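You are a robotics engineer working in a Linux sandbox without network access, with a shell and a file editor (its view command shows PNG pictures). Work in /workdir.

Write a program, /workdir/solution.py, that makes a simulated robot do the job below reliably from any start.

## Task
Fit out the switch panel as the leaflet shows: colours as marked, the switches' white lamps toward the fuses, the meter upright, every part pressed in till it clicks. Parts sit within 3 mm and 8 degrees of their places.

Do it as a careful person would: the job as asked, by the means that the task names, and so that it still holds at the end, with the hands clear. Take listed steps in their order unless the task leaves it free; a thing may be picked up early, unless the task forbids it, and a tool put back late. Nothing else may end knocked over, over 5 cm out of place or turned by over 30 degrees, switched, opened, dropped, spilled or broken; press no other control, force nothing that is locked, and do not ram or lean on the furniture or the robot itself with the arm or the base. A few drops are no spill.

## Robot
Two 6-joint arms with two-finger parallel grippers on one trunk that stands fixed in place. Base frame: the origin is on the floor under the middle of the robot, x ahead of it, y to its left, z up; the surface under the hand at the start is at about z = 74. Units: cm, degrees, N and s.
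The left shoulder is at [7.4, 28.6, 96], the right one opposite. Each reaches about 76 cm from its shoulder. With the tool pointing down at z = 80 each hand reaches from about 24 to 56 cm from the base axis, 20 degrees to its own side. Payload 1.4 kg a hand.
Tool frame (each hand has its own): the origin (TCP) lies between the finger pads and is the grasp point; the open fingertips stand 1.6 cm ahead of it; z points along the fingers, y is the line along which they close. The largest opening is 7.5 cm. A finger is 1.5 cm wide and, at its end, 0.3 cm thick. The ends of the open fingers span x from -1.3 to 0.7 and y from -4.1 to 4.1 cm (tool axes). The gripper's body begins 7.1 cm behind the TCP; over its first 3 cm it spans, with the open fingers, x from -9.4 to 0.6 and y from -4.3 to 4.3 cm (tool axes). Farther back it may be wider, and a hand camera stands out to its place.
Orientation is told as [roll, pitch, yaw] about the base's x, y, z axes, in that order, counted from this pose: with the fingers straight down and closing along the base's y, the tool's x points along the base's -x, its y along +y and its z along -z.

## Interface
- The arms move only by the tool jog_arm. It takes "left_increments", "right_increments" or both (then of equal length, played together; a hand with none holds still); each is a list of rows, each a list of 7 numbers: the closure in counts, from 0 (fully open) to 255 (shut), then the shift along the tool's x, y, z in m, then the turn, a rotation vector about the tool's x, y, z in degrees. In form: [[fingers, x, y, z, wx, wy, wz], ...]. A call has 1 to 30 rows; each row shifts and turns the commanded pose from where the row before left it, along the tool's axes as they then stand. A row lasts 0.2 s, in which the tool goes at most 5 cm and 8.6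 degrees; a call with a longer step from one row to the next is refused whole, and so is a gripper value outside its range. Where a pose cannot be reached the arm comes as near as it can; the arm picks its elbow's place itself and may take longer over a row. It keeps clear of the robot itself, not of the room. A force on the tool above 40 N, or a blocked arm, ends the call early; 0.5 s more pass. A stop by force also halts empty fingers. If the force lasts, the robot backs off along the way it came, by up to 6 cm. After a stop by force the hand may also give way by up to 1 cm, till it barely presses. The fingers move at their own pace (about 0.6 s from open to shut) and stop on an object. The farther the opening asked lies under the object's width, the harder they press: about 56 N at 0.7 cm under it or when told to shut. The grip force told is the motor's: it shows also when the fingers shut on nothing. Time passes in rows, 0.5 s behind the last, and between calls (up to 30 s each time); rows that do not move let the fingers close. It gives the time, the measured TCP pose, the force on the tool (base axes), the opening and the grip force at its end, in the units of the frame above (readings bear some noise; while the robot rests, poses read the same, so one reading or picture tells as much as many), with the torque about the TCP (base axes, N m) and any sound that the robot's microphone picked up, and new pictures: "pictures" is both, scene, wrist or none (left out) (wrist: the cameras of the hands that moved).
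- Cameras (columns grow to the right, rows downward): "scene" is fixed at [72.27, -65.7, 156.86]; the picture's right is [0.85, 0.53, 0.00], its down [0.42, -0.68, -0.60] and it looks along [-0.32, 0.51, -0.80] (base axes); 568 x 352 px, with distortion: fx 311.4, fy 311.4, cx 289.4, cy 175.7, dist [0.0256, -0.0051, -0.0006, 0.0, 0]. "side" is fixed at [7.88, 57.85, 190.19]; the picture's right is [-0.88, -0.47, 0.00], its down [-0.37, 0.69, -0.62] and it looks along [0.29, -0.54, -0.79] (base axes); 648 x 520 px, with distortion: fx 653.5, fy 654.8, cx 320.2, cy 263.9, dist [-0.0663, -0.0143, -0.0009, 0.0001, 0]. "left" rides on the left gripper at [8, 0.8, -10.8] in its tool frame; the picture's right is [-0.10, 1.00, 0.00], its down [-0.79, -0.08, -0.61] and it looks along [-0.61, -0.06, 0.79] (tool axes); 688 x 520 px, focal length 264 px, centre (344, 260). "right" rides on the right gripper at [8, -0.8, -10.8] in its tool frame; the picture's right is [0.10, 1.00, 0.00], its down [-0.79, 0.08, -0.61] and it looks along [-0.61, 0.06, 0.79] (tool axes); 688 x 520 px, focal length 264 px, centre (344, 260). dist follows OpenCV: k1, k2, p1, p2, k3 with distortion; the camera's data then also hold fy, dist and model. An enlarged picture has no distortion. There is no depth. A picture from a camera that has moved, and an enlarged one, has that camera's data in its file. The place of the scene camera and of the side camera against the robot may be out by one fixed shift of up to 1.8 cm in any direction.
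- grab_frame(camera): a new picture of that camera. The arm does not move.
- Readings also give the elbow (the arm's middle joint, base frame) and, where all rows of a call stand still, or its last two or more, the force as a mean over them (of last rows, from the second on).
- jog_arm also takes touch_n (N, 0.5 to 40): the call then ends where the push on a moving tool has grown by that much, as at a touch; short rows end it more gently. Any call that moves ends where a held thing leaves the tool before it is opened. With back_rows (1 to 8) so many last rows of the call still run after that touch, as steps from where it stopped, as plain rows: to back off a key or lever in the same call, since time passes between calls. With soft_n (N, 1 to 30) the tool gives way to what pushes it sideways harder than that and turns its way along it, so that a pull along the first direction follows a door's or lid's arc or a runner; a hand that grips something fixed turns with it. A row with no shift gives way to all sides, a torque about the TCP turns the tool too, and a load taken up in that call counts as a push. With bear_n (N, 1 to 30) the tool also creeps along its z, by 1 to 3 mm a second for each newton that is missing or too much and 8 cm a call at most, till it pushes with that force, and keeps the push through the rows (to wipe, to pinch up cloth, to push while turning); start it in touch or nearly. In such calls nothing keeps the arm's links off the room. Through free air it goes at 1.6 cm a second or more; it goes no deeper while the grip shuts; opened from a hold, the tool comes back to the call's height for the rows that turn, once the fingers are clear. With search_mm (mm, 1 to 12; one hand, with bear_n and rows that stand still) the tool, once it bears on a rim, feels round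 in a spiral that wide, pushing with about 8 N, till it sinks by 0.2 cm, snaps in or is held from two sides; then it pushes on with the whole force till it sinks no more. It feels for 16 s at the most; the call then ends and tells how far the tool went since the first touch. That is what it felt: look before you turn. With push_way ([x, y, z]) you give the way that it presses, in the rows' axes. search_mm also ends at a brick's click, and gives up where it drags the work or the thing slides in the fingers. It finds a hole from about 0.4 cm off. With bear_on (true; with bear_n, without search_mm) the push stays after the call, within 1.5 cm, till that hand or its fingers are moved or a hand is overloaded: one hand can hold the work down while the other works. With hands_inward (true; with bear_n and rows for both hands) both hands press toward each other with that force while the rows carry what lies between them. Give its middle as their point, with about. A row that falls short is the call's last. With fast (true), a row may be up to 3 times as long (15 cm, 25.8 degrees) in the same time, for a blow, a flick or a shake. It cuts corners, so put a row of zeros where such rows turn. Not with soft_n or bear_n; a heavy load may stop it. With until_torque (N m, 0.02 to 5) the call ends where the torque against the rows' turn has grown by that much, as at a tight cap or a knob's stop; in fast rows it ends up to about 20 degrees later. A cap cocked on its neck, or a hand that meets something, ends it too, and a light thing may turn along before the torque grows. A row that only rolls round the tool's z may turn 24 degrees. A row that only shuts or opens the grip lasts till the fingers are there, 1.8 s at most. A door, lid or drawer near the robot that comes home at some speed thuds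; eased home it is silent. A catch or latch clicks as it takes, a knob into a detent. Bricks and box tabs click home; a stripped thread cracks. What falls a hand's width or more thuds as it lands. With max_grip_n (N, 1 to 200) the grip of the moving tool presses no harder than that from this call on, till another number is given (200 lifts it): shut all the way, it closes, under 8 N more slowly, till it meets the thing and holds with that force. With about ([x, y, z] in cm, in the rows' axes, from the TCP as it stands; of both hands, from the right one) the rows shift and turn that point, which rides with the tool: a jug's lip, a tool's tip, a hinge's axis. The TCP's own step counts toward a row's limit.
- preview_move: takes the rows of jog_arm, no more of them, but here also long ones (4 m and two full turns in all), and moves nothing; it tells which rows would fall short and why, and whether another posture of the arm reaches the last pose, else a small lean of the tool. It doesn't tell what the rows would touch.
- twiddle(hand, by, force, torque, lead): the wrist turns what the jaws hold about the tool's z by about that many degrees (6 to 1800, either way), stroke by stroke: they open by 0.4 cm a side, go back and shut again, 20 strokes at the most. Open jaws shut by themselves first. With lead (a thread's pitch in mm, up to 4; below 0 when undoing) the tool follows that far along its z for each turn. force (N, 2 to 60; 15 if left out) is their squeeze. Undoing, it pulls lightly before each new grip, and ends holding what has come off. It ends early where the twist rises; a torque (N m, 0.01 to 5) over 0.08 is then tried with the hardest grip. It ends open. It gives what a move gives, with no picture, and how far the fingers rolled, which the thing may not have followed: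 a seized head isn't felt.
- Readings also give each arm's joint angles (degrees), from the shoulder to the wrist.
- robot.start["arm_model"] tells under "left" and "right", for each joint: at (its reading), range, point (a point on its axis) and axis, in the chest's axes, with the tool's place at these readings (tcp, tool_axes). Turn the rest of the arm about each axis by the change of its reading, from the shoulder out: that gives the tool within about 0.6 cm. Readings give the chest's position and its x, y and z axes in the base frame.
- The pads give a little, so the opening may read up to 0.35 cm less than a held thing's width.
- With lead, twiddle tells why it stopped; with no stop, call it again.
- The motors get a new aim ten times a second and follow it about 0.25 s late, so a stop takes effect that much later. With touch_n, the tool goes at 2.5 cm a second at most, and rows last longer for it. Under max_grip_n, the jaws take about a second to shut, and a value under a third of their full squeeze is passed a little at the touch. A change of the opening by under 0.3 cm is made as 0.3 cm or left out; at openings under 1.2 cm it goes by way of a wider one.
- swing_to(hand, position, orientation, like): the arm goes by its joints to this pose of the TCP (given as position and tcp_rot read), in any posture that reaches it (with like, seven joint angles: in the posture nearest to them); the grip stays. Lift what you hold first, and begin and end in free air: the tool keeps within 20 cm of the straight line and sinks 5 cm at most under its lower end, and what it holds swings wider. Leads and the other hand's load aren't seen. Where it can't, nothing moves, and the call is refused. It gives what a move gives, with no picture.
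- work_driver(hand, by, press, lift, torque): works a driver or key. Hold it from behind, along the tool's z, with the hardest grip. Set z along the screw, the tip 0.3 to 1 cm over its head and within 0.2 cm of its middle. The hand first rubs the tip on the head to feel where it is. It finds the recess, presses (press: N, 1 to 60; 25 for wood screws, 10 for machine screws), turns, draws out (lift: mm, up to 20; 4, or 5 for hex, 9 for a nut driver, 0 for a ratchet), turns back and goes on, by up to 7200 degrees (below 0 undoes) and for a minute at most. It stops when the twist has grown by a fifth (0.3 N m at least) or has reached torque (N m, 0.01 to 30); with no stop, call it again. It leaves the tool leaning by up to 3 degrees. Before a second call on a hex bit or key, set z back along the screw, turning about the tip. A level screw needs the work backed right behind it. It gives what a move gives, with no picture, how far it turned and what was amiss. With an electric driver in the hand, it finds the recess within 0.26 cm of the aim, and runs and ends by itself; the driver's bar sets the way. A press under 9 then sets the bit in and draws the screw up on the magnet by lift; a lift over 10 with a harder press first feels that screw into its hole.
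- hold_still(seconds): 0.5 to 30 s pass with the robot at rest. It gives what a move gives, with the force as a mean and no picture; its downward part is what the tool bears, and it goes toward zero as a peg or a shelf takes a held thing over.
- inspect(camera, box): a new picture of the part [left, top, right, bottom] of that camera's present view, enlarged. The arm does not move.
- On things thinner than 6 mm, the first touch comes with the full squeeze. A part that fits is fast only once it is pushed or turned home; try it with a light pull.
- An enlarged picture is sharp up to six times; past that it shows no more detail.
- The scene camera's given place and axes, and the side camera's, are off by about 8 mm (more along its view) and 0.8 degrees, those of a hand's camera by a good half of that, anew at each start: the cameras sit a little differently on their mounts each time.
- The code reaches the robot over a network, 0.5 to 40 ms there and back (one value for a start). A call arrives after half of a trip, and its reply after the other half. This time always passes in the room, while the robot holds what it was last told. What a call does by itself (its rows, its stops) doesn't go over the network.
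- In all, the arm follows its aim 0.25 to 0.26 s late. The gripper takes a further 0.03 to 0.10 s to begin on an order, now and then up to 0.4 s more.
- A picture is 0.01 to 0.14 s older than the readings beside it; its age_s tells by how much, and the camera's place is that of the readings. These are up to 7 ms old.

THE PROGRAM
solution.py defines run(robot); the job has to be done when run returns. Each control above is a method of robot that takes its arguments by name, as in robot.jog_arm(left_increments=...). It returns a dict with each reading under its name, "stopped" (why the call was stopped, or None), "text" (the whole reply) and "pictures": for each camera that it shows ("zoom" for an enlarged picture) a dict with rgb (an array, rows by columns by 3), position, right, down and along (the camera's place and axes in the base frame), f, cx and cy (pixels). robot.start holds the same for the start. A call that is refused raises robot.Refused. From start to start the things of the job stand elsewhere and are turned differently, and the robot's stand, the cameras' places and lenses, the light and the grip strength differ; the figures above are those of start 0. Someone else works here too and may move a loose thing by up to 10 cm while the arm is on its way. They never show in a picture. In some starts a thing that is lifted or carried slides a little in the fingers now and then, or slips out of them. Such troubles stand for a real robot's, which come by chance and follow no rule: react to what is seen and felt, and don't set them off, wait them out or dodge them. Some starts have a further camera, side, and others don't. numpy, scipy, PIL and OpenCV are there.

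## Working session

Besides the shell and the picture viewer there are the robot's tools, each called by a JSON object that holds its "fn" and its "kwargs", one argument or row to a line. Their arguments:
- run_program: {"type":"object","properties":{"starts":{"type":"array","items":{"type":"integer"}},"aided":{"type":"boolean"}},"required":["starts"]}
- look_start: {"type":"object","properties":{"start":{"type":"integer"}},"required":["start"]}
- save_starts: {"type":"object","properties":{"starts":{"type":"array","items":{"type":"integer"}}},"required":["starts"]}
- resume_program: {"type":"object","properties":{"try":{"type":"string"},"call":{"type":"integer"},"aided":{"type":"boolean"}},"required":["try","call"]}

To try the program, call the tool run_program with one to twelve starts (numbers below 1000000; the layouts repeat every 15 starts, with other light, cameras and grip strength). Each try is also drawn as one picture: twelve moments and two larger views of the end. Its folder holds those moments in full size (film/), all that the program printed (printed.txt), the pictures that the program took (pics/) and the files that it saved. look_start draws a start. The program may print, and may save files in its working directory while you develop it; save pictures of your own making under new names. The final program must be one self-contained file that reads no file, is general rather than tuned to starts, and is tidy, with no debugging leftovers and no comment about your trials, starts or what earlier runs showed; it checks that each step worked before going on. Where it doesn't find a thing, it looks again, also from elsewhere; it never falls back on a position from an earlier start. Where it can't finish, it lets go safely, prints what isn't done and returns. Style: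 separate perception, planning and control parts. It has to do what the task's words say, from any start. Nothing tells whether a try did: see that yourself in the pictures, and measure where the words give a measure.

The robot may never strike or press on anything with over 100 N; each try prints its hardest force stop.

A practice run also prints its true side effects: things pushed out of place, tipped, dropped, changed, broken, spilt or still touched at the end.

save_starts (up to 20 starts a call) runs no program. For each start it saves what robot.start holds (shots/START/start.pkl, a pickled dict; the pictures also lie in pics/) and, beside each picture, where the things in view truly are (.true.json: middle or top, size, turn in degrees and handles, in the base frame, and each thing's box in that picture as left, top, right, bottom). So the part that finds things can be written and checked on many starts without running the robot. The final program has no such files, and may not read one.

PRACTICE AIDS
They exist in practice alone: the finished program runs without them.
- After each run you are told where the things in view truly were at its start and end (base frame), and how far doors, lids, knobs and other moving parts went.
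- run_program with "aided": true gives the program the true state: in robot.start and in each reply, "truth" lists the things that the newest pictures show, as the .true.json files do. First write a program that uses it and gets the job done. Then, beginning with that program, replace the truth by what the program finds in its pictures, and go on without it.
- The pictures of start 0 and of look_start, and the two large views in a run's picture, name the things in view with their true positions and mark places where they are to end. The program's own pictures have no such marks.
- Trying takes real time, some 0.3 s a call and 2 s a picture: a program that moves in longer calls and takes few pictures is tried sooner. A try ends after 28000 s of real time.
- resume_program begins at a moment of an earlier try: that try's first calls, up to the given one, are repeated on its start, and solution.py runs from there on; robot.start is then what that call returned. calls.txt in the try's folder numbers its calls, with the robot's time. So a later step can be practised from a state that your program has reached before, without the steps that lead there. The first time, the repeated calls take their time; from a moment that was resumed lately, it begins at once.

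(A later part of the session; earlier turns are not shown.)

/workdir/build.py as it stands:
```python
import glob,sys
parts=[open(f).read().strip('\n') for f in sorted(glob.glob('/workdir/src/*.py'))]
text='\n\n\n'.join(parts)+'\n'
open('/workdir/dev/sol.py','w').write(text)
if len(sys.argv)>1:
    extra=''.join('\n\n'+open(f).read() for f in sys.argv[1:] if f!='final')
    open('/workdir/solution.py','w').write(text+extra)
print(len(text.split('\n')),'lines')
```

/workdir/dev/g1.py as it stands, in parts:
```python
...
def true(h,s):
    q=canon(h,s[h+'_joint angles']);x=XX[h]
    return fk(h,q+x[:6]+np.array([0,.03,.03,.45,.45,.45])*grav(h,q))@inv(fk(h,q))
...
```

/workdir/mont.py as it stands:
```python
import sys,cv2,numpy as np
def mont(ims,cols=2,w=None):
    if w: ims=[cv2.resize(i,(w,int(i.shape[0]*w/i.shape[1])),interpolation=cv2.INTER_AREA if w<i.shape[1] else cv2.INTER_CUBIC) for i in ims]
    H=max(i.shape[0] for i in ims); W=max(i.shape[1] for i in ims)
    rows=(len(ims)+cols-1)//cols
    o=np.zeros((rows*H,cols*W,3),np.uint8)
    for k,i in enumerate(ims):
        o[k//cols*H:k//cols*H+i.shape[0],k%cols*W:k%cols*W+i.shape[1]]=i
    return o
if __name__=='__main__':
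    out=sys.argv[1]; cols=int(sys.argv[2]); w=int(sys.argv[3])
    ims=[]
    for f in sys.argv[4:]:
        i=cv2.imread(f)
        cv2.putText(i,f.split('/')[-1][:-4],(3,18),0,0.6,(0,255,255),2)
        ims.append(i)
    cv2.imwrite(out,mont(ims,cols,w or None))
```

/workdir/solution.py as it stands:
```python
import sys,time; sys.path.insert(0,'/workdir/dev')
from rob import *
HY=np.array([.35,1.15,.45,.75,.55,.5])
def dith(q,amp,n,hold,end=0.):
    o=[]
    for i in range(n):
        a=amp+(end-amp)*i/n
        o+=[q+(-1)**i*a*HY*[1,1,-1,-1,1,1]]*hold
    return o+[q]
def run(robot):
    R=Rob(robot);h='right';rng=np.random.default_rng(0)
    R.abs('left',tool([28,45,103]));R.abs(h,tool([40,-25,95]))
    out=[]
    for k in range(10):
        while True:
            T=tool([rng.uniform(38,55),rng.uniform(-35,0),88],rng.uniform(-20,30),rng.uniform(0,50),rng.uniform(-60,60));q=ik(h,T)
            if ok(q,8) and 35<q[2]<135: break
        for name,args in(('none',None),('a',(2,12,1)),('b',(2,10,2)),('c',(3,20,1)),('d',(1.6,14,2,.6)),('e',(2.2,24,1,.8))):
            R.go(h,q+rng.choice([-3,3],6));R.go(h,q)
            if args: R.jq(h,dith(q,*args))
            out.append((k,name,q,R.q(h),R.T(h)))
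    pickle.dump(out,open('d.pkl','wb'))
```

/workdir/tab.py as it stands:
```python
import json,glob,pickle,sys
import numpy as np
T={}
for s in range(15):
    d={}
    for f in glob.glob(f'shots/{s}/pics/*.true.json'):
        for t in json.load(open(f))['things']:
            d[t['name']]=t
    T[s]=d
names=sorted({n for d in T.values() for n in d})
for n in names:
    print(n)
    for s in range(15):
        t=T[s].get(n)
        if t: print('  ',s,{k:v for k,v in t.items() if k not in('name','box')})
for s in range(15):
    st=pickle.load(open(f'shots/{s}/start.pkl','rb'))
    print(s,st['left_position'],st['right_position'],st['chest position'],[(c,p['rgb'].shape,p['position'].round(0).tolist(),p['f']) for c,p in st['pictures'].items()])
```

View /workdir/start0/pics/000_scene.png

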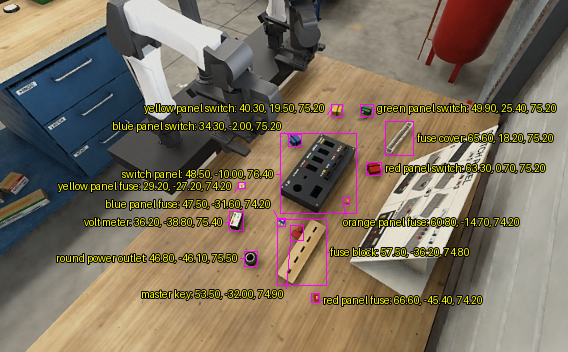

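```bash
cd /workdir && ls -t v | head -30 && cat dev/show8.py && python3 tab.py | head -60 && ls shots/1 shots/1/pics && cat shots/1/pics/*scene.true.json | head -c 1500
```

```text
a.png
b.png
all_right.png
all_scene.png
import sys,pickle,cv2; sys.path.insert(0,'/workdir')
from mont import mont
log=pickle.load(open('/workdir/runs/008_start0/log.pkl','rb'))
ims=[]
for n in sys.argv[1:]:
    L=[l for l in log if l['name']=='inspect' and l['tag'][0]==n]
    for i,l in enumerate(L):
        if n=='switch' and i not in(0,1,3,5,9,11,14,16): continue
        if n in('key',) and i not in (0,2,3,5): continue
        if n in('meter','outlet') and i not in(0,2,3,5): continue
        if n=='cover' and i not in (0,2,3,5): continue
        im=l['reply']['pictures']['zoom']['rgb'][:,:,::-1].copy()
        if n!='cover': im=im[50:470,90:600].copy()
        else: im=cv2.resize(im,(510,385))
        cv2.putText(im,f'{n} {i}',(3,18),0,.6,(0,255,255),2);ims.append(im)
cv2.imwrite('/workdir/v/a.png',mont(ims,4,400))
blue panel fuse
   0 {'centre': [47.5, -31.6, 74.2], 'size': [1.9, 0.5, 1.9], 'yaw': 180.0, 'tilt': 90, 'foot_top_z': [74.0, 74.5]}
   1 {'centre': [45.9, -32.1, 74.2], 'size': [1.9, 0.5, 1.9], 'yaw': -36.0, 'tilt': 90, 'foot_top_z': [74.0, 74.5]}
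   2 {'centre': [67.0, -17.6, 74.2], 'size': [1.9, 0.5, 1.9], 'yaw': -96.0, 'tilt': 90, 'foot_top_z': [74.0, 74.5]}
   3 {'centre': [51.3, -38.0, 74.2], 'size': [1.9, 0.5, 1.9], 'yaw': -151.0, 'tilt': 90, 'foot_top_z': [74.0, 74.5]}
   4 {'centre': [75.3, -29.1, 74.2], 'size': [1.9, 0.5, 1.9], 'yaw': -145.0, 'tilt': 90, 'foot_top_z': [74.0, 74.5]}
   5 {'centre': [35.5, 11.5, 74.2], 'size': [1.9, 0.5, 1.9], 'yaw': 28.0, 'tilt': 90, 'foot_top_z': [74.0, 74.5]}
   6 {'centre': [65.0, -44.1, 74.2], 'size': [1.9, 0.5, 1.9], 'yaw': 6.0, 'tilt': 90, 'foot_top_z': [74.0, 74.5]}
   7 {'centre': [65.1, -13.0, 74.2], 'size': [1.9, 0.5, 1.9], 'yaw': 56.0, 'tilt': 90, 'foot_top_z': [74.0, 74.5]}
   8 {'centre': [49.0, -52.6, 74.2], 'size': [1.9, 0.5, 1.9], 'yaw': 49.0, 'tilt': 90, 'foot_top_z': [74.0, 74.5]}
   9 {'centre': [65.4, -19.0, 74.2], 'size': [1.9, 0.5, 1.9], 'yaw': -104.0, 'tilt': 90, 'foot_top_z': [74.0, 74.5]}
   10 {'centre': [61.5, -23.7, 74.2], 'size': [1.9, 0.5, 1.9], 'yaw': -165.0, 'tilt': 90, 'foot_top_z': [74.0, 74.5]}
   11 {'centre': [32.7, -25.5, 74.2], 'size': [1.9, 0.5, 1.9], 'yaw': 134.0, 'tilt': 90, 'foot_top_z': [74.0, 74.5]}
   12 {'centre': [42.3, -33.2, 74.2], 'size': [1.9, 0.5, 1.9], 'yaw': -174.0, 'tilt': 90, 'foot_top_z': [74.0, 74.5]}
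   13 {'centre': [42.3, -43.1, 74.2], 'size': [1.9, 0.5, 1.9], 'yaw': 177.0, 'tilt': 90, 'foot_top_z': [74.0, 74.5]}
   14 {'centre': [40.6, -25.5, 74.2], 'size': [1.9, 0.5, 1.9], 'yaw': -73.0, 'tilt': 90, 'foot_top_z': [74.0, 74.5]}
blue panel switch
   0 {'centre': [34.3, -2.0, 75.2], 'size': [2.4, 4.2, 3.5], 'yaw': 66.0, 'tilt': 84, 'foot_top_z': [73.8, 76.5]}
   1 {'centre': [37.4, 2.5, 75.2], 'size': [2.4, 4.2, 3.5], 'yaw': 81.0, 'tilt': 84, 'foot_top_z': [73.8, 76.5]}
   2 {'centre': [48.2, 4.8, 75.2], 'size': [2.4, 4.2, 3.5], 'yaw': 83.0, 'tilt': 84, 'foot_top_z': [73.8, 76.5]}
   3 {'centre': [49.2, 17.3, 75.2], 'size': [2.4, 4.2, 3.5], 'yaw': 105.0, 'tilt': 84, 'foot_top_z': [73.8, 76.5]}
   4 {'centre': [70.3, 35.8, 75.2], 'size': [2.4, 4.2, 3.5], 'yaw': -164.0, 'tilt': 84, 'foot_top_z': [73.8, 76.5]}
   5 {'centre': [47.4, 36.1, 75.2], 'size': [2.4, 4.2, 3.5], 'yaw': -45.0, 'tilt': 84, 'foot_top_z': [73.8, 76.5]}
   6 {'centre': [36.2, 9.5, 75.2], 'size': [2.4, 4.2, 3.5], 'yaw': 144.0, 'tilt': 84, 'foot_top_z': [73.8, 76.5]}
   7 {'centre': [64.2, -4.9, 75.2], 'size': [2.4, 4.2, 3.5], 'yaw': 22.0, 'tilt': 84, 'foot_top_z': [73.8, 76.5]}
   8 {'centre': [49.8, 7.1, 75.2], 'size': [2.4, 4.2, 3.5], 'yaw': 44.0, 'tilt': 84, 'foot_top_z': [73.8, 76.5]}
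   9 {'centre': [57.7, 19.4, 75.2], 'size': [2.4, 4.2, 3.5], 'yaw': -82.0, 'tilt': 84, 'foot_top_z': [73.8, 76.5]}
   10 {'centre': [64.0, -16.1, 75.2], 'size': [2.4, 4.2, 3.5], 'yaw': -42.0, 'tilt': 84, 'foot_top_z': [73.8, 76.5]}
   11 {'centre': [33.8, 3.8, 75.2], 'size': [2.4, 4.2, 3.5], 'yaw': -166.0, 'tilt': 84, 'foot_top_z': [73.8, 76.5]}
   12 {'centre': [34.2, 9.4, 75.2], 'size': [2.4, 4.2, 3.5], 'yaw': -107.0, 'tilt': 84, 'foot_top_z': [73.8, 76.5]}
   13 {'centre': [49.2, 9.7, 75.2], 'size': [2.4, 4.2, 3.5], 'yaw': -74.0, 'tilt': 84, 'foot_top_z': [73.8, 76.5]}
   14 {'centre': [40.4, 12.7, 75.2], 'size': [2.4, 4.2, 3.5], 'yaw': 5.0, 'tilt': 84, 'foot_top_z': [73.8, 76.5]}
fuse block
   0 {'centre': [57.5, -36.2, 74.8], 'size': [19.0, 5.0, 1.7], 'yaw': -90.0, 'tilt': 0, 'foot_top_z': [74.0, 75.7]}
   1 {'centre': [57.5, -36.2, 74.8], 'size': [19.0, 5.0, 1.7], 'yaw': -90.0, 'tilt': 0, 'foot_top_z': [74.0, 75.7]}
   2 {'centre': [57.5, -41.2, 74.8], 'size': [19.0, 5.0, 1.7], 'yaw': -90.0, 'tilt': 0, 'foot_top_z': [74.0, 75.7]}
   3 {'centre': [57.5, -36.2, 74.8], 'size': [19.0, 5.0, 1.7], 'yaw': -90.0, 'tilt': 0, 'foot_top_z': [74.0, 75.7]}
   6 {'centre': [57.5, -41.2, 74.8], 'size': [19.0, 5.0, 1.7], 'yaw': -90.0, 'tilt': 0, 'foot_top_z': [74.0, 75.7]}
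   7 {'centre': [57.5, -31.2, 74.8], 'size': [19.0, 5.0, 1.7], 'yaw': -90.0, 'tilt': 0, 'foot_top_z': [74.0, 75.7]}
   8 {'centre': [57.5, -41.2, 74.8], 'size': [19.0, 5.0, 1.7], 'yaw': -90.0, 'tilt': 0, 'foot_top_z': [74.0, 75.7]}
   9 {'centre': [55.9, -45.4, 74.8], 'size': [19.0, 5.0, 1.7], 'yaw': -82.0, 'tilt': 0, 'foot_top_z': [74.0, 75.7]}
   10 {'centre': [57.5, -41.2, 74.8], 'size': [19.0, 5.0, 1.7], 'yaw': -90.0, 'tilt': 0, 'foot_top_z': [74.0, 75.7]}
   11 {'centre': [57.5, -36.2, 74.8], 'size': [19.0, 5.0, 1.7], 'yaw': -90.0, 'tilt': 0, 'foot_top_z': [74.0, 75.7]}
   12 {'centre': [57.5, -26.2, 74.8], 'size': [19.0, 5.0, 1.7], 'yaw': -90.0, 'tilt': 0, 'foot_top_z': [74.0, 75.7]}
   13 {'centre': [57.5, -41.2, 74.8], 'size': [19.0, 5.0, 1.7], 'yaw': -90.0, 'tilt': 0, 'foot_top_z': [74.0, 75.7]}
   14 {'centre': [57.5, -31.2, 74.8], 'size': [19.0, 5.0, 1.7], 'yaw': -90.0, 'tilt': 0, 'foot_top_z': [74.0, 75.7]}
fuse cover
   0 {'centre': [65.6, 18.2, 75.2], 'size': [16.1, 2.1, 2.4], 'yaw': -97.0, 'tilt': 0, 'foot_top_z': [74.0, 76.4]}
   1 {'centre': [62.8, 5.5, 75.2], 'size': [16.1, 2.1, 2.4], 'yaw': -110.0, 'tilt': 0, 'foot_top_z': [74.0, 76.4]}
   2 {'centre': [63.2, 0.7, 75.2], 'size': [16.1, 2.1, 2.4], 'yaw': -98.0, 'tilt': 0, 'foot_top_z': [74.0, 76.4]}
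   3 {'centre': [62.2, 2.0, 75.2], 'size': [16.1, 2.1, 2.4], 'yaw': 116.0, 'tilt': 0, 'foot_top_z': [74.0, 76.4]}
   4 {'centre': [70.0, 15.8, 75.2], 'size': [16.1, 2.1, 2.4], 'yaw': 96.0, 'tilt': 0, 'foot_top_z': [74.0, 76.4]}
   5 {'centre': [60.5, 44.0, 75.2], 'size': [16.1, 2.1, 2.4], 'yaw': 119.0, 'tilt': 0, 'foot_top_z': [74.0, 76.4]}
   6 {'centre': [62.2, -1.7, 75.2], 'size': [16.1, 2.1, 2.4], 'yaw': -102.0, 'tilt': 0, 'foot_top_z': [74.0, 76.4]}
   7 {'centre': [60.4, 29.7, 75.2], 'size': [16.1, 2.1, 2.4], 'yaw': -96.0, 'tilt': 0, 'foot_top_z': [74.0, 76.4]}
   8 {'centre': [62.1, 12.4, 75.2], 'size': [16.1, 2.1, 2.4], 'yaw': -97.0, 'tilt': 0, 'foot_top_z': [74.0, 76.4]}
   9 {'centre': [58.7, 5.7, 75.2], 'size': [16.1, 2.1, 2.4], 'yaw': -21.0, 'tilt': 0, 'foot_top_z': [74.0, 76.4]}
   10 {'centre': [65.5, 15.0, 75.2], 'size': [16.1, 2.1, 2.4], 'yaw': -163.0, 'tilt': 0, 'foot_top_z': [74.0, 76.4]}
   11 {'centre': [64.5, 9.4, 75.2], 'size': [16.1, 2.1, 2.4], 'yaw': 179.0, 'tilt': 0, 'foot_top_z': [74.0, 76.4]}
   12 {'centre': [57.2, 24.5, 75.2], 'size': [16.1, 2.1, 2.4], 'yaw': -18.0, 'tilt': 0, 'foot_top_z': [74.0, 76.4]}
shots/1:
pics
start.pkl

shots/1/pics:
000_left.json
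000_left.png
000_left.true.json
000_right.json
000_right.png
000_right.true.json
000_scene.json
000_scene.png
000_scene.true.json
000_side.json
000_side.png
000_side.true.json
{"time_s": 0.0, "things": [{"name": "yellow panel switch", "centre": [47.5, 15.1, 75.2], "size": [2.4, 4.2, 3.5], "yaw": 51.0, "tilt": 84, "foot_top_z": [73.8, 76.5], "box": [236, 253, 260, 277]}, {"name": "orange panel fuse", "centre": [36.5, -11.0, 74.2], "size": [1.9, 0.5, 1.9], "yaw": 10.0, "tilt": 90, "foot_top_z": [74.0, 74.5], "box": [327, 194, 335, 200]}, {"name": "blue panel switch", "centre": [37.4, 2.5, 75.2], "size": [2.4, 4.2, 3.5], "yaw": 81.0, "tilt": 84, "foot_top_z": [73.8, 76.5], "box": [302, 222, 323, 243]}, {"name": "red panel fuse", "centre": [64.9, -16.9, 74.2], "size": [1.9, 0.5, 1.9], "yaw": -58.0, "tilt": 90, "foot_top_z": [74.0, 74.5], "box": [232, 161, 239, 167]}, {"name": "green panel switch", "centre": [42.1, 24.2, 75.2], "size": [2.4, 4.2, 3.5], "yaw": -38.0, "tilt": 84, "foot_top_z": [73.8, 76.5], "box": [242, 296, 268, 324]}, {"name": "blue panel fuse", "centre": [45.9, -32.1, 74.2], "size": [1.9, 0.5, 1.9], "yaw": -36.0, "tilt": 90, "foot_top_z": [74.0, 74.5], "box": [312, 143, 321, 148]}, {"name": "red panel switch", "centre": [29.5, 6.5, 75.2], "size": [2.4, 4.2, 3.5], "yaw": -37.0, "tilt": 84, "foot_top_z": [73.8, 76.5], "box": [333, 243, 356, 265]}, {"name": "yellow panel fuse", "centre": [66.7, -36.5, 74.2], "size": [1.9, 0.5, 1.9], "yaw": 110.0, "tilt": 90, "foot_top_z": [74.0, 74.5], "box": [253, 126, 260, 130]}, {"name": "volt meter", "centre": [42.1, -47.9, 75.4], "size": [5.0, 3.0, 2.8], "yaw": 43.0, "tilt": 0, "foot_top_z": [74.0, 7Traceback (most recent call last):
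  File "/workdir/tab.py", line 18, in <module>
    print(s,st['left_position'],st['right_position'],st['chest position'],[(c,p['rgb'].shape,p['position'].round(0).tolist(),p['f']) for c,p in st['pictures'].items()])
    ~~~~~^^^^^^^^^^^^^^^^^^^^^^^^^^^^^^^^^^^^^^^^^^^^^^^^^^^^^^^^^^^^^^^^^^^^^^^^^^^^^^^^^^^^^^^^^^^^^^^^^^^^^^^^^^^^^^^^^^^^^^^^^^^^^^^^^^^^^^^^^^^^^^^^^^^^^^^^^^^^^^^
BrokenPipeError: [Errno 32] Broken pipe
```

```bash
cd /workdir && python3 dev/show8.py switch key && cp v/a.png v/b.png && python3 dev/show8.py fuse meter outlet cover && python3 - <<'E'
import pickle
log=pickle.load(open('/workdir/runs/008_start0/log.pkl','rb'))
for i,l in enumerate(log):
    if l['name'] in('inspect','grab_frame'): print(i,l['name'],l['tag'],l['args'].get('box'),l['args'].get('camera'))
E
```

```text
3 inspect ('ownzoom', 'left', 0) [250, 180, 440, 320] left
5 inspect ('ownzoom', 'left', 128) [250, 180, 440, 320] left
7 inspect ('ownzoom', 'left', 255) [250, 180, 440, 320] left
9 inspect ('ownzoom', 'left', 0) [250, 180, 440, 320] left
11 inspect ('ownzoom', 'right', 0) [250, 180, 440, 320] right
13 inspect ('ownzoom', 'right', 128) [250, 180, 440, 320] right
15 inspect ('ownzoom', 'right', 255) [250, 180, 440, 320] right
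17 inspect ('ownzoom', 'right', 0) [250, 180, 440, 320] right
20 inspect ('fuse', 'right', [47.5, -31.6, 74.2], 88, 0) [407, 44, 507, 150] right
23 inspect ('fuse', 'right', [47.5, -31.6, 74.2], 65, 0) [298, 175, 359, 247] right
26 inspect ('fuse', 'right', [47.5, -31.6, 74.2], 45, 0) [306, 152, 367, 231] right
29 inspect ('fuse', 'right', [47.5, -31.6, 74.2], 45, 60) [421, 57, 534, 157] right
32 inspect ('fuse', 'right', [47.5, -31.6, 74.2], 45, -60) [189, 95, 291, 191] right
35 inspect ('fuse', 'right', [47.5, -31.6, 74.2], 30, 20) [424, 97, 510, 188] right
38 inspect ('fuse', 'right', [47.5, -31.6, 74.2], 50, 110) [385, 134, 458, 220] right
41 inspect ('fuse', 'right', [47.5, -31.6, 74.2], 50, -110) [170, 140, 255, 235] right
44 inspect ('fuse', 'right', [47.5, -31.6, 74.2], 70, 180) [426, 83, 527, 163] right
48 inspect ('fuse', 'right', [29.2, -27.2, 74.2], 88, 0) [304, 71, 379, 156] right
51 inspect ('fuse', 'right', [29.2, -27.2, 74.2], 65, 0) [263, 156, 335, 240] right
55 inspect ('fuse', 'right', [29.2, -27.2, 74.2], 45, 0) [216, 133, 298, 227] right
58 inspect ('fuse', 'right', [29.2, -27.2, 74.2], 45, 60) [418, 69, 527, 166] right
61 inspect ('fuse', 'right', [29.2, -27.2, 74.2], 45, -60) [163, 123, 264, 221] right
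65 inspect ('fuse', 'right', [29.2, -27.2, 74.2], 30, 20) [293, 116, 375, 212] right
68 inspect ('fuse', 'right', [29.2, -27.2, 74.2], 50, 110) [435, 114, 525, 216] right
71 inspect ('fuse', 'right', [29.2, -27.2, 74.2], 50, -110) [253, 81, 340, 183] right
74 inspect ('fuse', 'right', [29.2, -27.2, 74.2], 70, 180) [347, 61, 440, 165] right
78 inspect ('key', 'right', [53.5, -32, 74.9], 88, 0) [371, 30, 476, 155] right
81 inspect ('key', 'right', [53.5, -32, 74.9], 65, 0) [311, 100, 393, 203] right
84 inspect ('key', 'right', [53.5, -32, 74.9], 45, 0) [303, 115, 382, 218] right
87 inspect ('key', 'right', [53.5, -32, 74.9], 45, 60) [403, 49, 538, 167] right
90 inspect ('key', 'right', [53.5, -32, 74.9], 45, -60) [149, 58, 286, 176] right
93 inspect ('key', 'right', [53.5, -32, 74.9], 30, 20) [419, 90, 533, 205] right
96 inspect ('key', 'right', [53.5, -32, 74.9], 50, 110) [426, 150, 529, 255] right
99 inspect ('key', 'right', [53.5, -32, 74.9], 50, -110) [188, 162, 282, 259] right
102 inspect ('key', 'right', [53.5, -32, 74.9], 70, 180) [394, 64, 519, 183] right
106 inspect ('meter', 'right', [36.2, -38.8, 75.4], 88, 0) [285, 102, 386, 210] right
109 inspect ('meter', 'right', [36.2, -38.8, 75.4], 65, 0) [333, 83, 437, 214] right
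112 inspect ('meter', 'right', [36.2, -38.8, 75.4], 45, 0) [392, 20, 509, 184] right
115 inspect ('meter', 'right', [36.2, -38.8, 75.4], 45, 60) [405, 121, 554, 259] right
118 inspect ('meter', 'right', [36.2, -38.8, 75.4], 45, -60) [135, 118, 285, 254] right
121 inspect ('meter', 'right', [36.2, -38.8, 75.4], 30, 20) [404, 141, 528, 267] right
124 inspect ('meter', 'right', [36.2, -38.8, 75.4], 50, 110) [396, 78, 539, 227] right
127 inspect ('meter', 'right', [36.2, -38.8, 75.4], 50, -110) [148, 41, 305, 199] right
130 inspect ('meter', 'right', [36.2, -38.8, 75.4], 70, 180) [171, 4, 306, 158] right
134 inspect ('outlet', 'right', [46.8, -46.1, 75.5], 88, 0) [338, 44, 448, 167] right
137 inspect ('outlet', 'right', [46.8, -46.1, 75.5], 65, 0) [340, 182, 425, 281] right
140 inspect ('outlet', 'right', [46.8, -46.1, 75.5], 45, 0) [396, 153, 489, 263] right
144 inspect ('outlet', 'right', [46.8, -46.1, 75.5], 45, 60) [418, 135, 544, 249] right
147 inspect ('outlet', 'right', [46.8, -46.1, 75.5], 45, -60) [127, 54, 270, 174] right
150 inspect ('outlet', 'right', [46.8, -46.1, 75.5], 30, 20) [420, 153, 522, 251] right
153 inspect ('outlet', 'right', [46.8, -46.1, 75.5], 50, 110) [424, 163, 522, 261] right
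156 inspect ('outlet', 'right', [46.8, -46.1, 75.5], 50, -110) [158, 149, 262, 259] right
159 inspect ('outlet', 'right', [46.8, -46.1, 75.5], 70, 180) [411, 57, 523, 161] right
163 inspect ('switch', 'left', [40.3, 19.5, 75.2], 88, 0) [295, 11, 424, 164] left
166 inspect ('switch', 'left', [40.3, 19.5, 75.2], 65, 0) [357, 154, 472, 279] left
169 inspect ('switch', 'left', [40.3, 19.5, 75.2], 45, 0) [407, 119, 541, 262] left
172 inspect ('switch', 'left', [40.3, 19.5, 75.2], 45, 60) [409, 73, 569, 214] left
175 inspect ('switch', 'left', [40.3, 19.5, 75.2], 45, -60) [115, 53, 281, 191] left
178 inspect ('switch', 'left', [40.3, 19.5, 75.2], 30, 20) [417, 114, 545, 241] left
181 inspect ('switch', 'left', [40.3, 19.5, 75.2], 50, 110) [408, 91, 538, 235] left
184 inspect ('switch', 'left', [40.3, 19.5, 75.2], 50, -110) [143, 104, 281, 249] left
187 inspect ('switch', 'left', [40.3, 19.5, 75.2], 70, 180) [152, 37, 295, 158] left
191 inspect ('switch', 'left', [49.9, 25.4, 75.2], 88, 0) [214, 27, 345, 179] left
194 inspect ('switch', 'left', [49.9, 25.4, 75.2], 65, 0) [304, 81, 408, 212] left
197 inspect ('switch', 'left', [49.9, 25.4, 75.2], 45, 0) [324, 40, 429, 187] left
200 inspect ('switch', 'left', [49.9, 25.4, 75.2], 45, 60) [397, 33, 561, 173] left
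203 inspect ('switch', 'left', [49.9, 25.4, 75.2], 45, -60) [129, 105, 286, 238] left
206 inspect ('switch', 'left', [49.9, 25.4, 75.2], 30, 20) [414, 63, 548, 210] left
210 inspect ('switch', 'left', [49.9, 25.4, 75.2], 50, 110) [414, 152, 531, 273] left
213 inspect ('switch', 'left', [49.9, 25.4, 75.2], 50, -110) [175, 170, 290, 286] left
216 inspect ('switch', 'left', [49.9, 25.4, 75.2], 70, 180) [112, 23, 278, 171] left
220 inspect ('cover', 'left', [65.6, 18.2, 75.2], 88, 0) [99, 0, 376, 220] left
223 inspect ('cover', 'left', [65.6, 18.2, 75.2], 65, 0) [224, 0, 351, 221] left
226 inspect ('cover', 'left', [65.6, 18.2, 75.2], 45, 0) [285, 17, 560, 207] left
229 inspect ('cover', 'left', [65.6, 18.2, 75.2], 45, 60) [296, 82, 427, 287] left
232 inspect ('cover', 'left', [65.6, 18.2, 75.2], 45, -60) [283, 61, 437, 274] left
235 inspect ('cover', 'left', [65.6, 18.2, 75.2], 30, 20) [341, 50, 644, 228] left
239 inspect ('block', 'right', [57.5, -36.2, 74.8], 88, 0) [398, 0, 528, 238] right
242 inspect ('block', 'right', [57.5, -36.2, 74.8], 65, 0) [213, 52, 507, 170] right
245 inspect ('block', 'right', [57.5, -36.2, 74.8], 45, 0) [232, 110, 510, 209] right
248 inspect ('block', 'right', [57.5, -36.2, 74.8], 45, 60) [342, 53, 579, 264] right
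251 inspect ('block', 'right', [57.5, -36.2, 74.8], 45, -60) [76, 66, 344, 237] right
254 inspect ('block', 'right', [57.5, -36.2, 74.8], 30, 20) [338, 106, 661, 223] right
257 inspect ('block', 'right', [57.5, -36.2, 74.8], 50, -110) [86, 21, 319, 270] right
```

View /workdir/v/b.png

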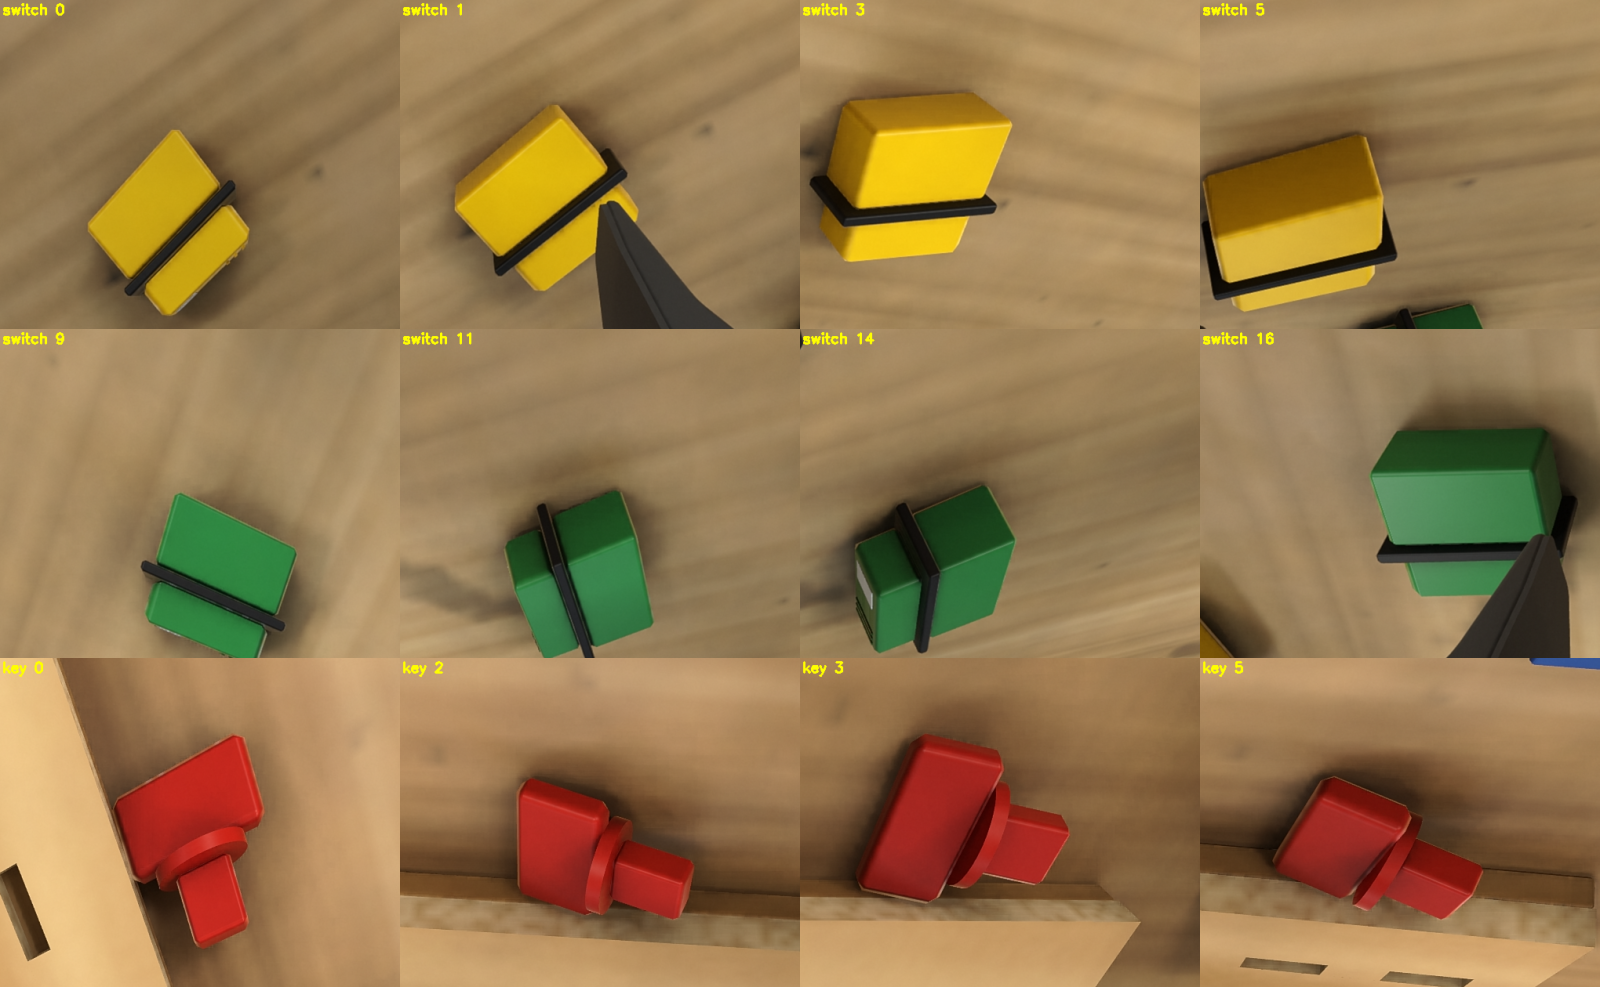

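View /workdir/v/a.png

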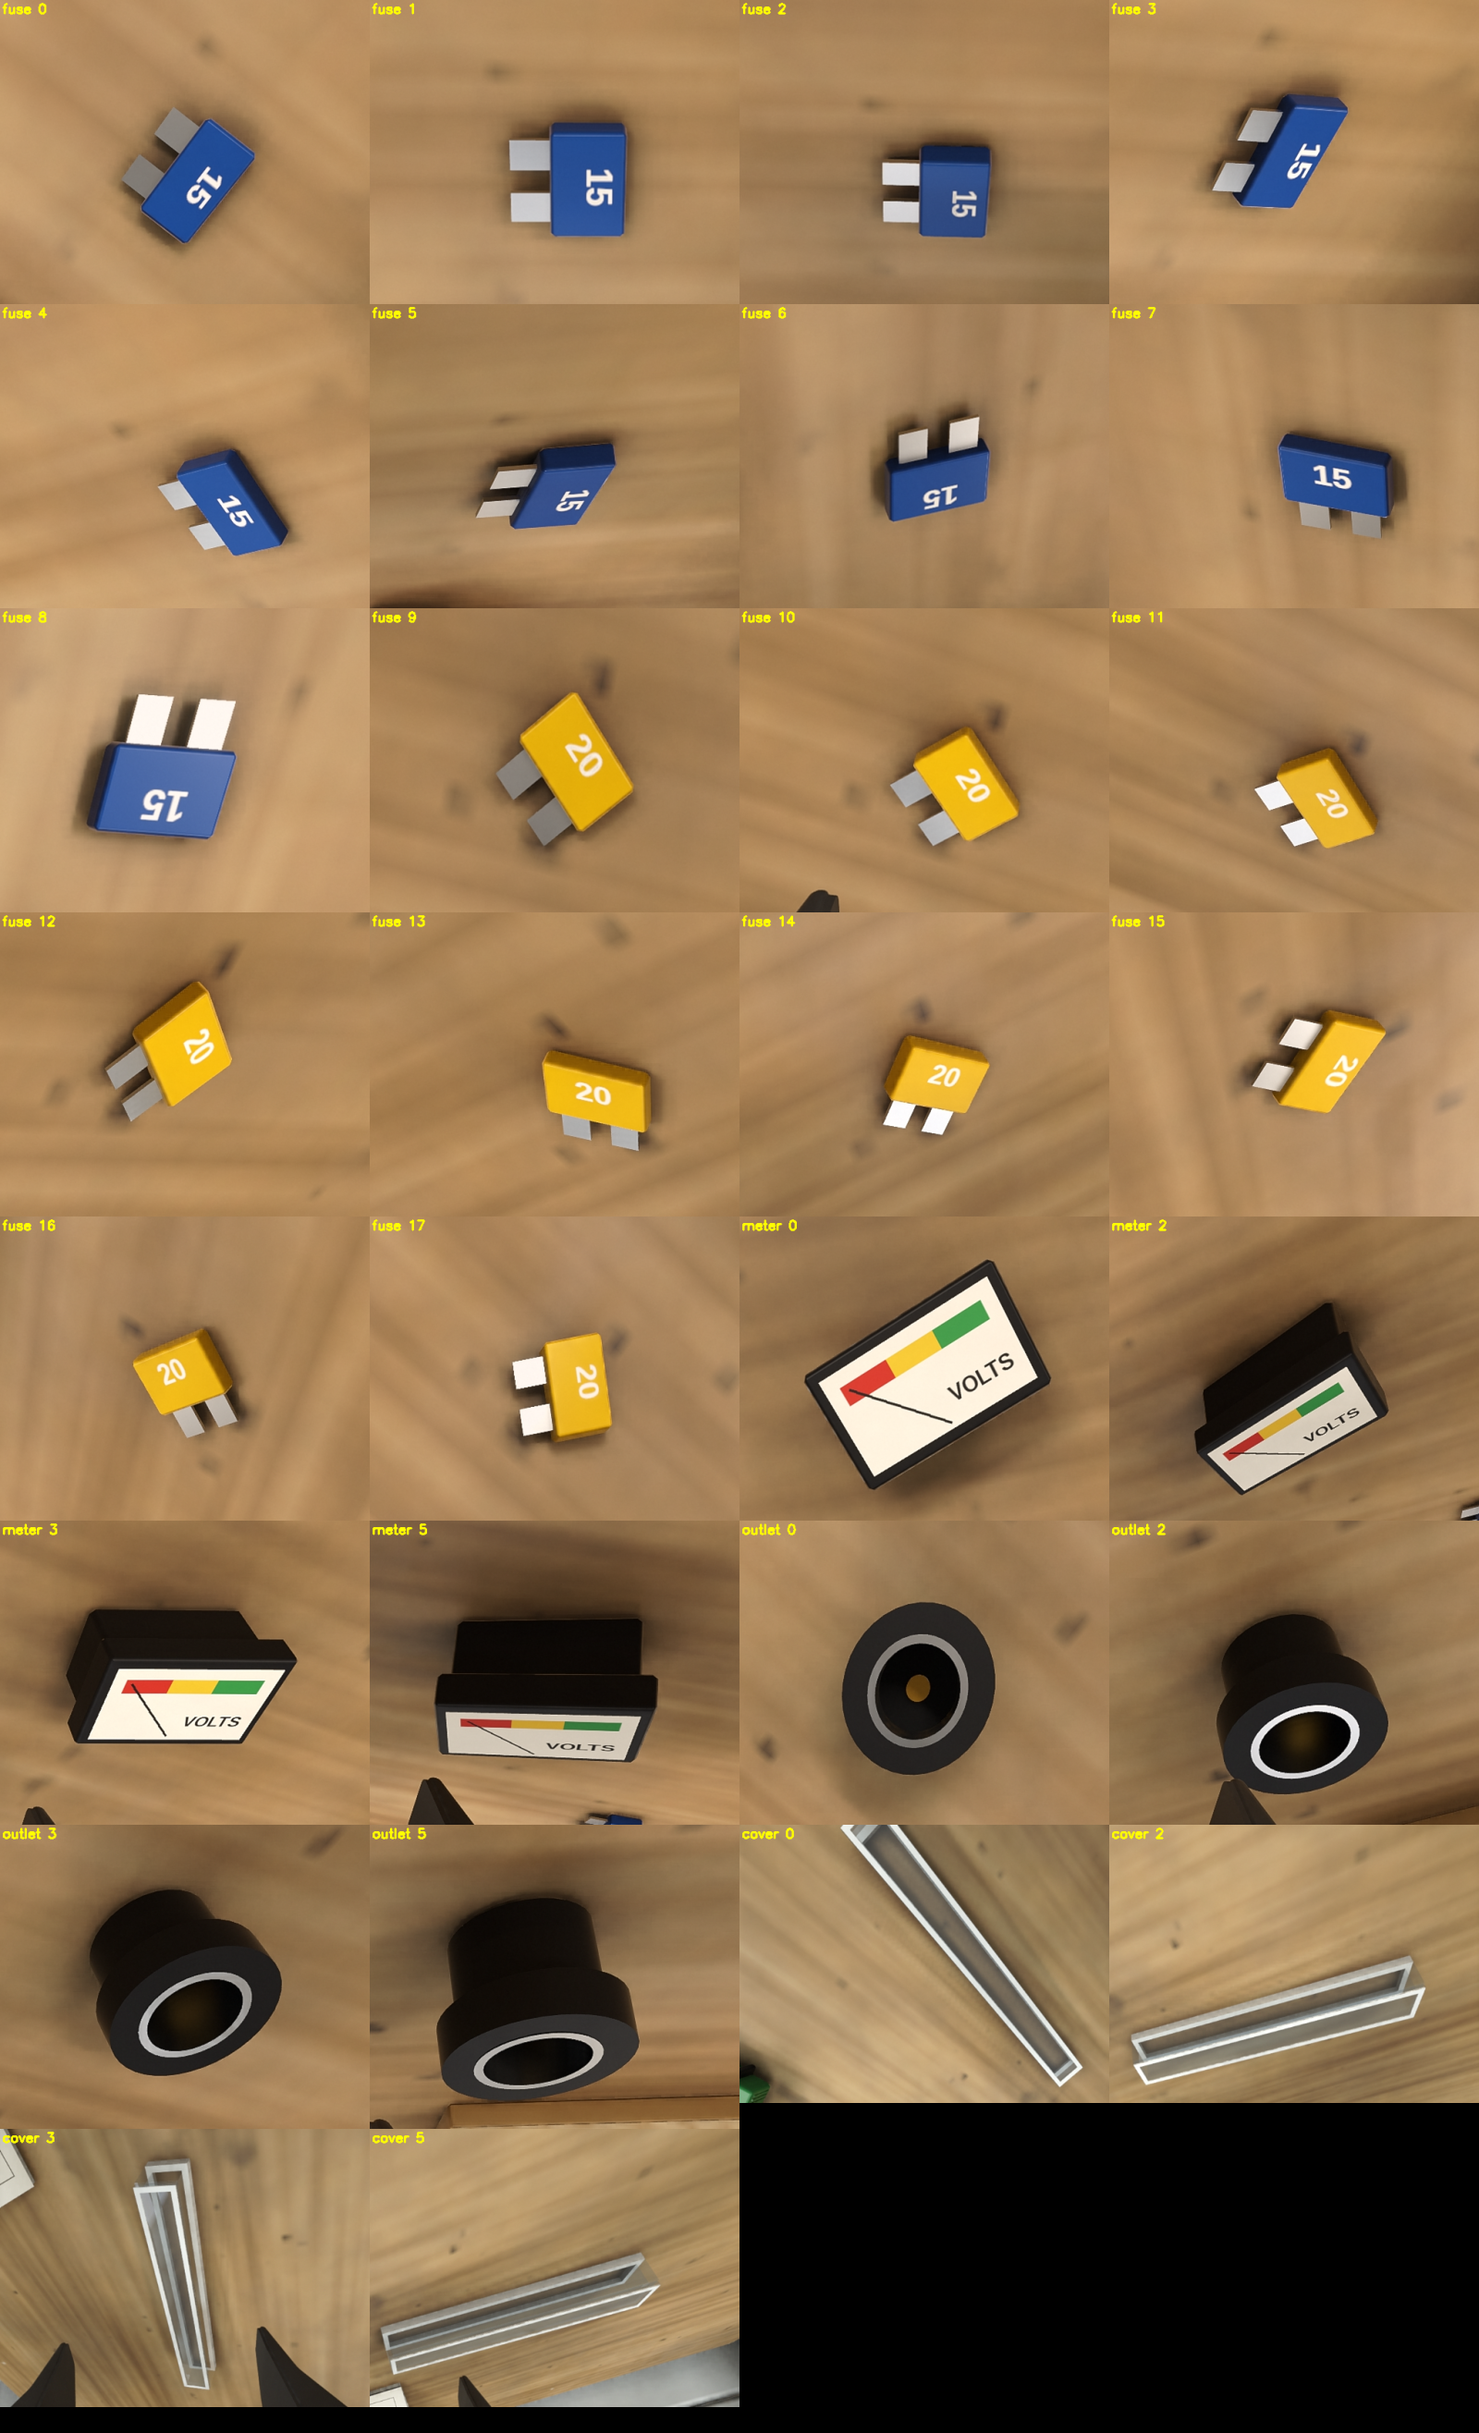

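```bash
cd /workdir && python3 - <<'E'
import pickle,cv2,sys
from mont import mont
log=pickle.load(open('/workdir/runs/005_start0/log.pkl','rb'))
Z=[l for l in log if l['name']=='inspect']
ims=[Z[i]['reply']['pictures']['zoom']['rgb'][:,:,::-1].copy() for i in (0,5,13,30)]
log=pickle.load(open('/workdir/runs/009_start0/log.pkl','rb'))
Z=[l for l in log if l['name']=='inspect']
print([(i,l['tag']) for i,l in enumerate(Z)])
ims+=[Z[i]['reply']['pictures']['zoom']['rgb'][:,:,::-1].copy() for i in (0,1)]
cv2.imwrite('v/a.png',mont(ims,2,688))
E
```

```text
[(0, 'leaf'), (1, 'leaf'), (2, 'leaf'), (3, 'leaf'), (4, 'leaf'), (5, ('all', 0, 0)), (6, ('fing', 0, 0)), (7, ('tip', 0, 0)), (8, ('all', 0, 255)), (9, ('fing', 0, 255)), (10, ('tip', 0, 255)), (11, ('all', 45, 0)), (12, ('fing', 45, 0)), (13, ('tip', 45, 0)), (14, ('all', 45, 255)), (15, ('fing', 45, 255)), (16, ('tip', 45, 255)), (17, ('all', 90, 0)), (18, ('fing', 90, 0)), (19, ('tip', 90, 0)), (20, ('all', 90, 255)), (21, ('fing', 90, 255)), (22, ('tip', 90, 255)), (23, ('all', -45, 0)), (24, ('fing', -45, 0)), (25, ('tip', -45, 0)), (26, ('all', -45, 255)), (27, ('fing', -45, 255)), (28, ('tip', -45, 255)), (29, ('all', -90, 0)), (30, ('fing', -90, 0)), (31, ('tip', -90, 0)), (32, ('all', -90, 255)), (33, ('fing', -90, 255)), (34, ('tip', -90, 255))]
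```

View /workdir/v/a.png

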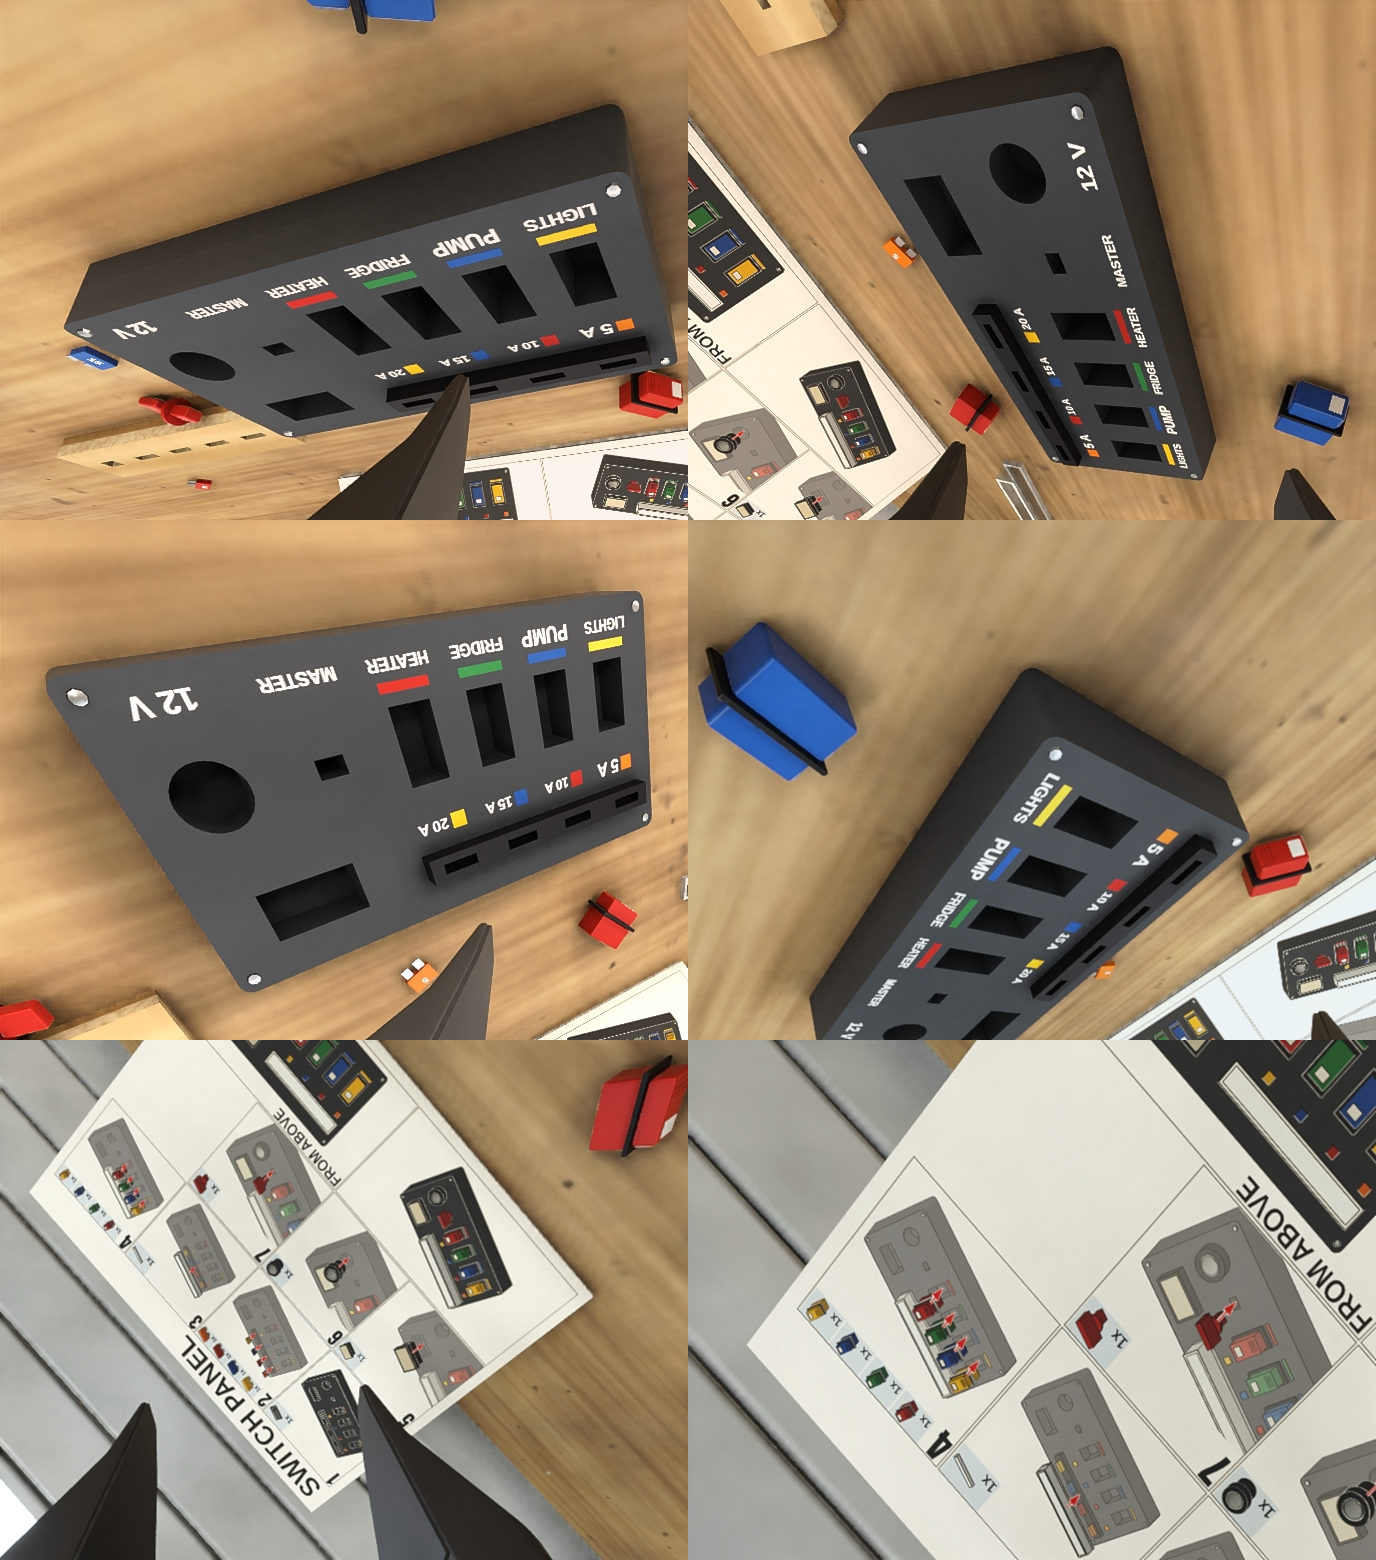

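```bash
cd /workdir && python3 build.py && cat > dev/c1.py <<'E'
import sys; sys.path.insert(0,'/workdir/dev')
from sol import *
import pickle,json
np.set_printoptions(precision=2,suppress=True,linewidth=170)
for s in range(15):
    st=pickle.load(open(f'/workdir/shots/{s}/start.pkl','rb'))
    for cam in('left','right'):
        p=st['pictures'][cam];im=p['rgb'].astype(float)
        hsv=cv2.cvtColor(p['rgb'],cv2.COLOR_RGB2HSV)
        m=(hsv[...,0]>8)&(hsv[...,0]<26)&(hsv[...,1]>60)&(hsv[...,1]<180)&(hsv[...,2]>70)
        w=np.median(im[m],0);L=np.log(im+12)-np.log(w+12)
        u=L[...,0]-L[...,1];v=L[...,2]-L[...,1]
        out=f'{s:2d} {cam[0]} wood {w} frac {m.mean():.2f} u{np.percentile(u[m],[2,98])} v{np.percentile(v[m],[2,98])}'
        for t in json.load(open(f'/workdir/shots/{s}/pics/000_{cam}.true.json'))['things']:
            c=t['name'].split()[0]
            if c in('yellow','orange','red','blue','green'):
                b=np.array(t['box']);b=np.clip(b+[-15,-15,15,15],0,[688,520,688,520]);sl=np.s_[b[1]:b[3],b[0]:b[2]]
                f={'yellow':-v,'orange':u-v,'red':u,'blue':v-u,'green':-u}[c][sl].ravel()
                k=np.argsort(-f)[10:30]
                out+=f" {c[0]}{t['name'].split()[-1][0]}({np.median(u[sl].ravel()[k]):.2f},{np.median(v[sl].ravel()[k]):.2f})"
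        print(out)
E
python3 dev/c1.py
```

```text
236 linesTraceback (most recent call last):
  File "/workdir/dev/c1.py", line 17, in <module>
    b=np.array(t['box']);b=np.clip(b+[-15,-15,15,15],0,[688,520,688,520]);sl=np.s_[b[1]:b[3],b[0]:b[2]]
               ~^^^^^^^
KeyError: 'box'
```

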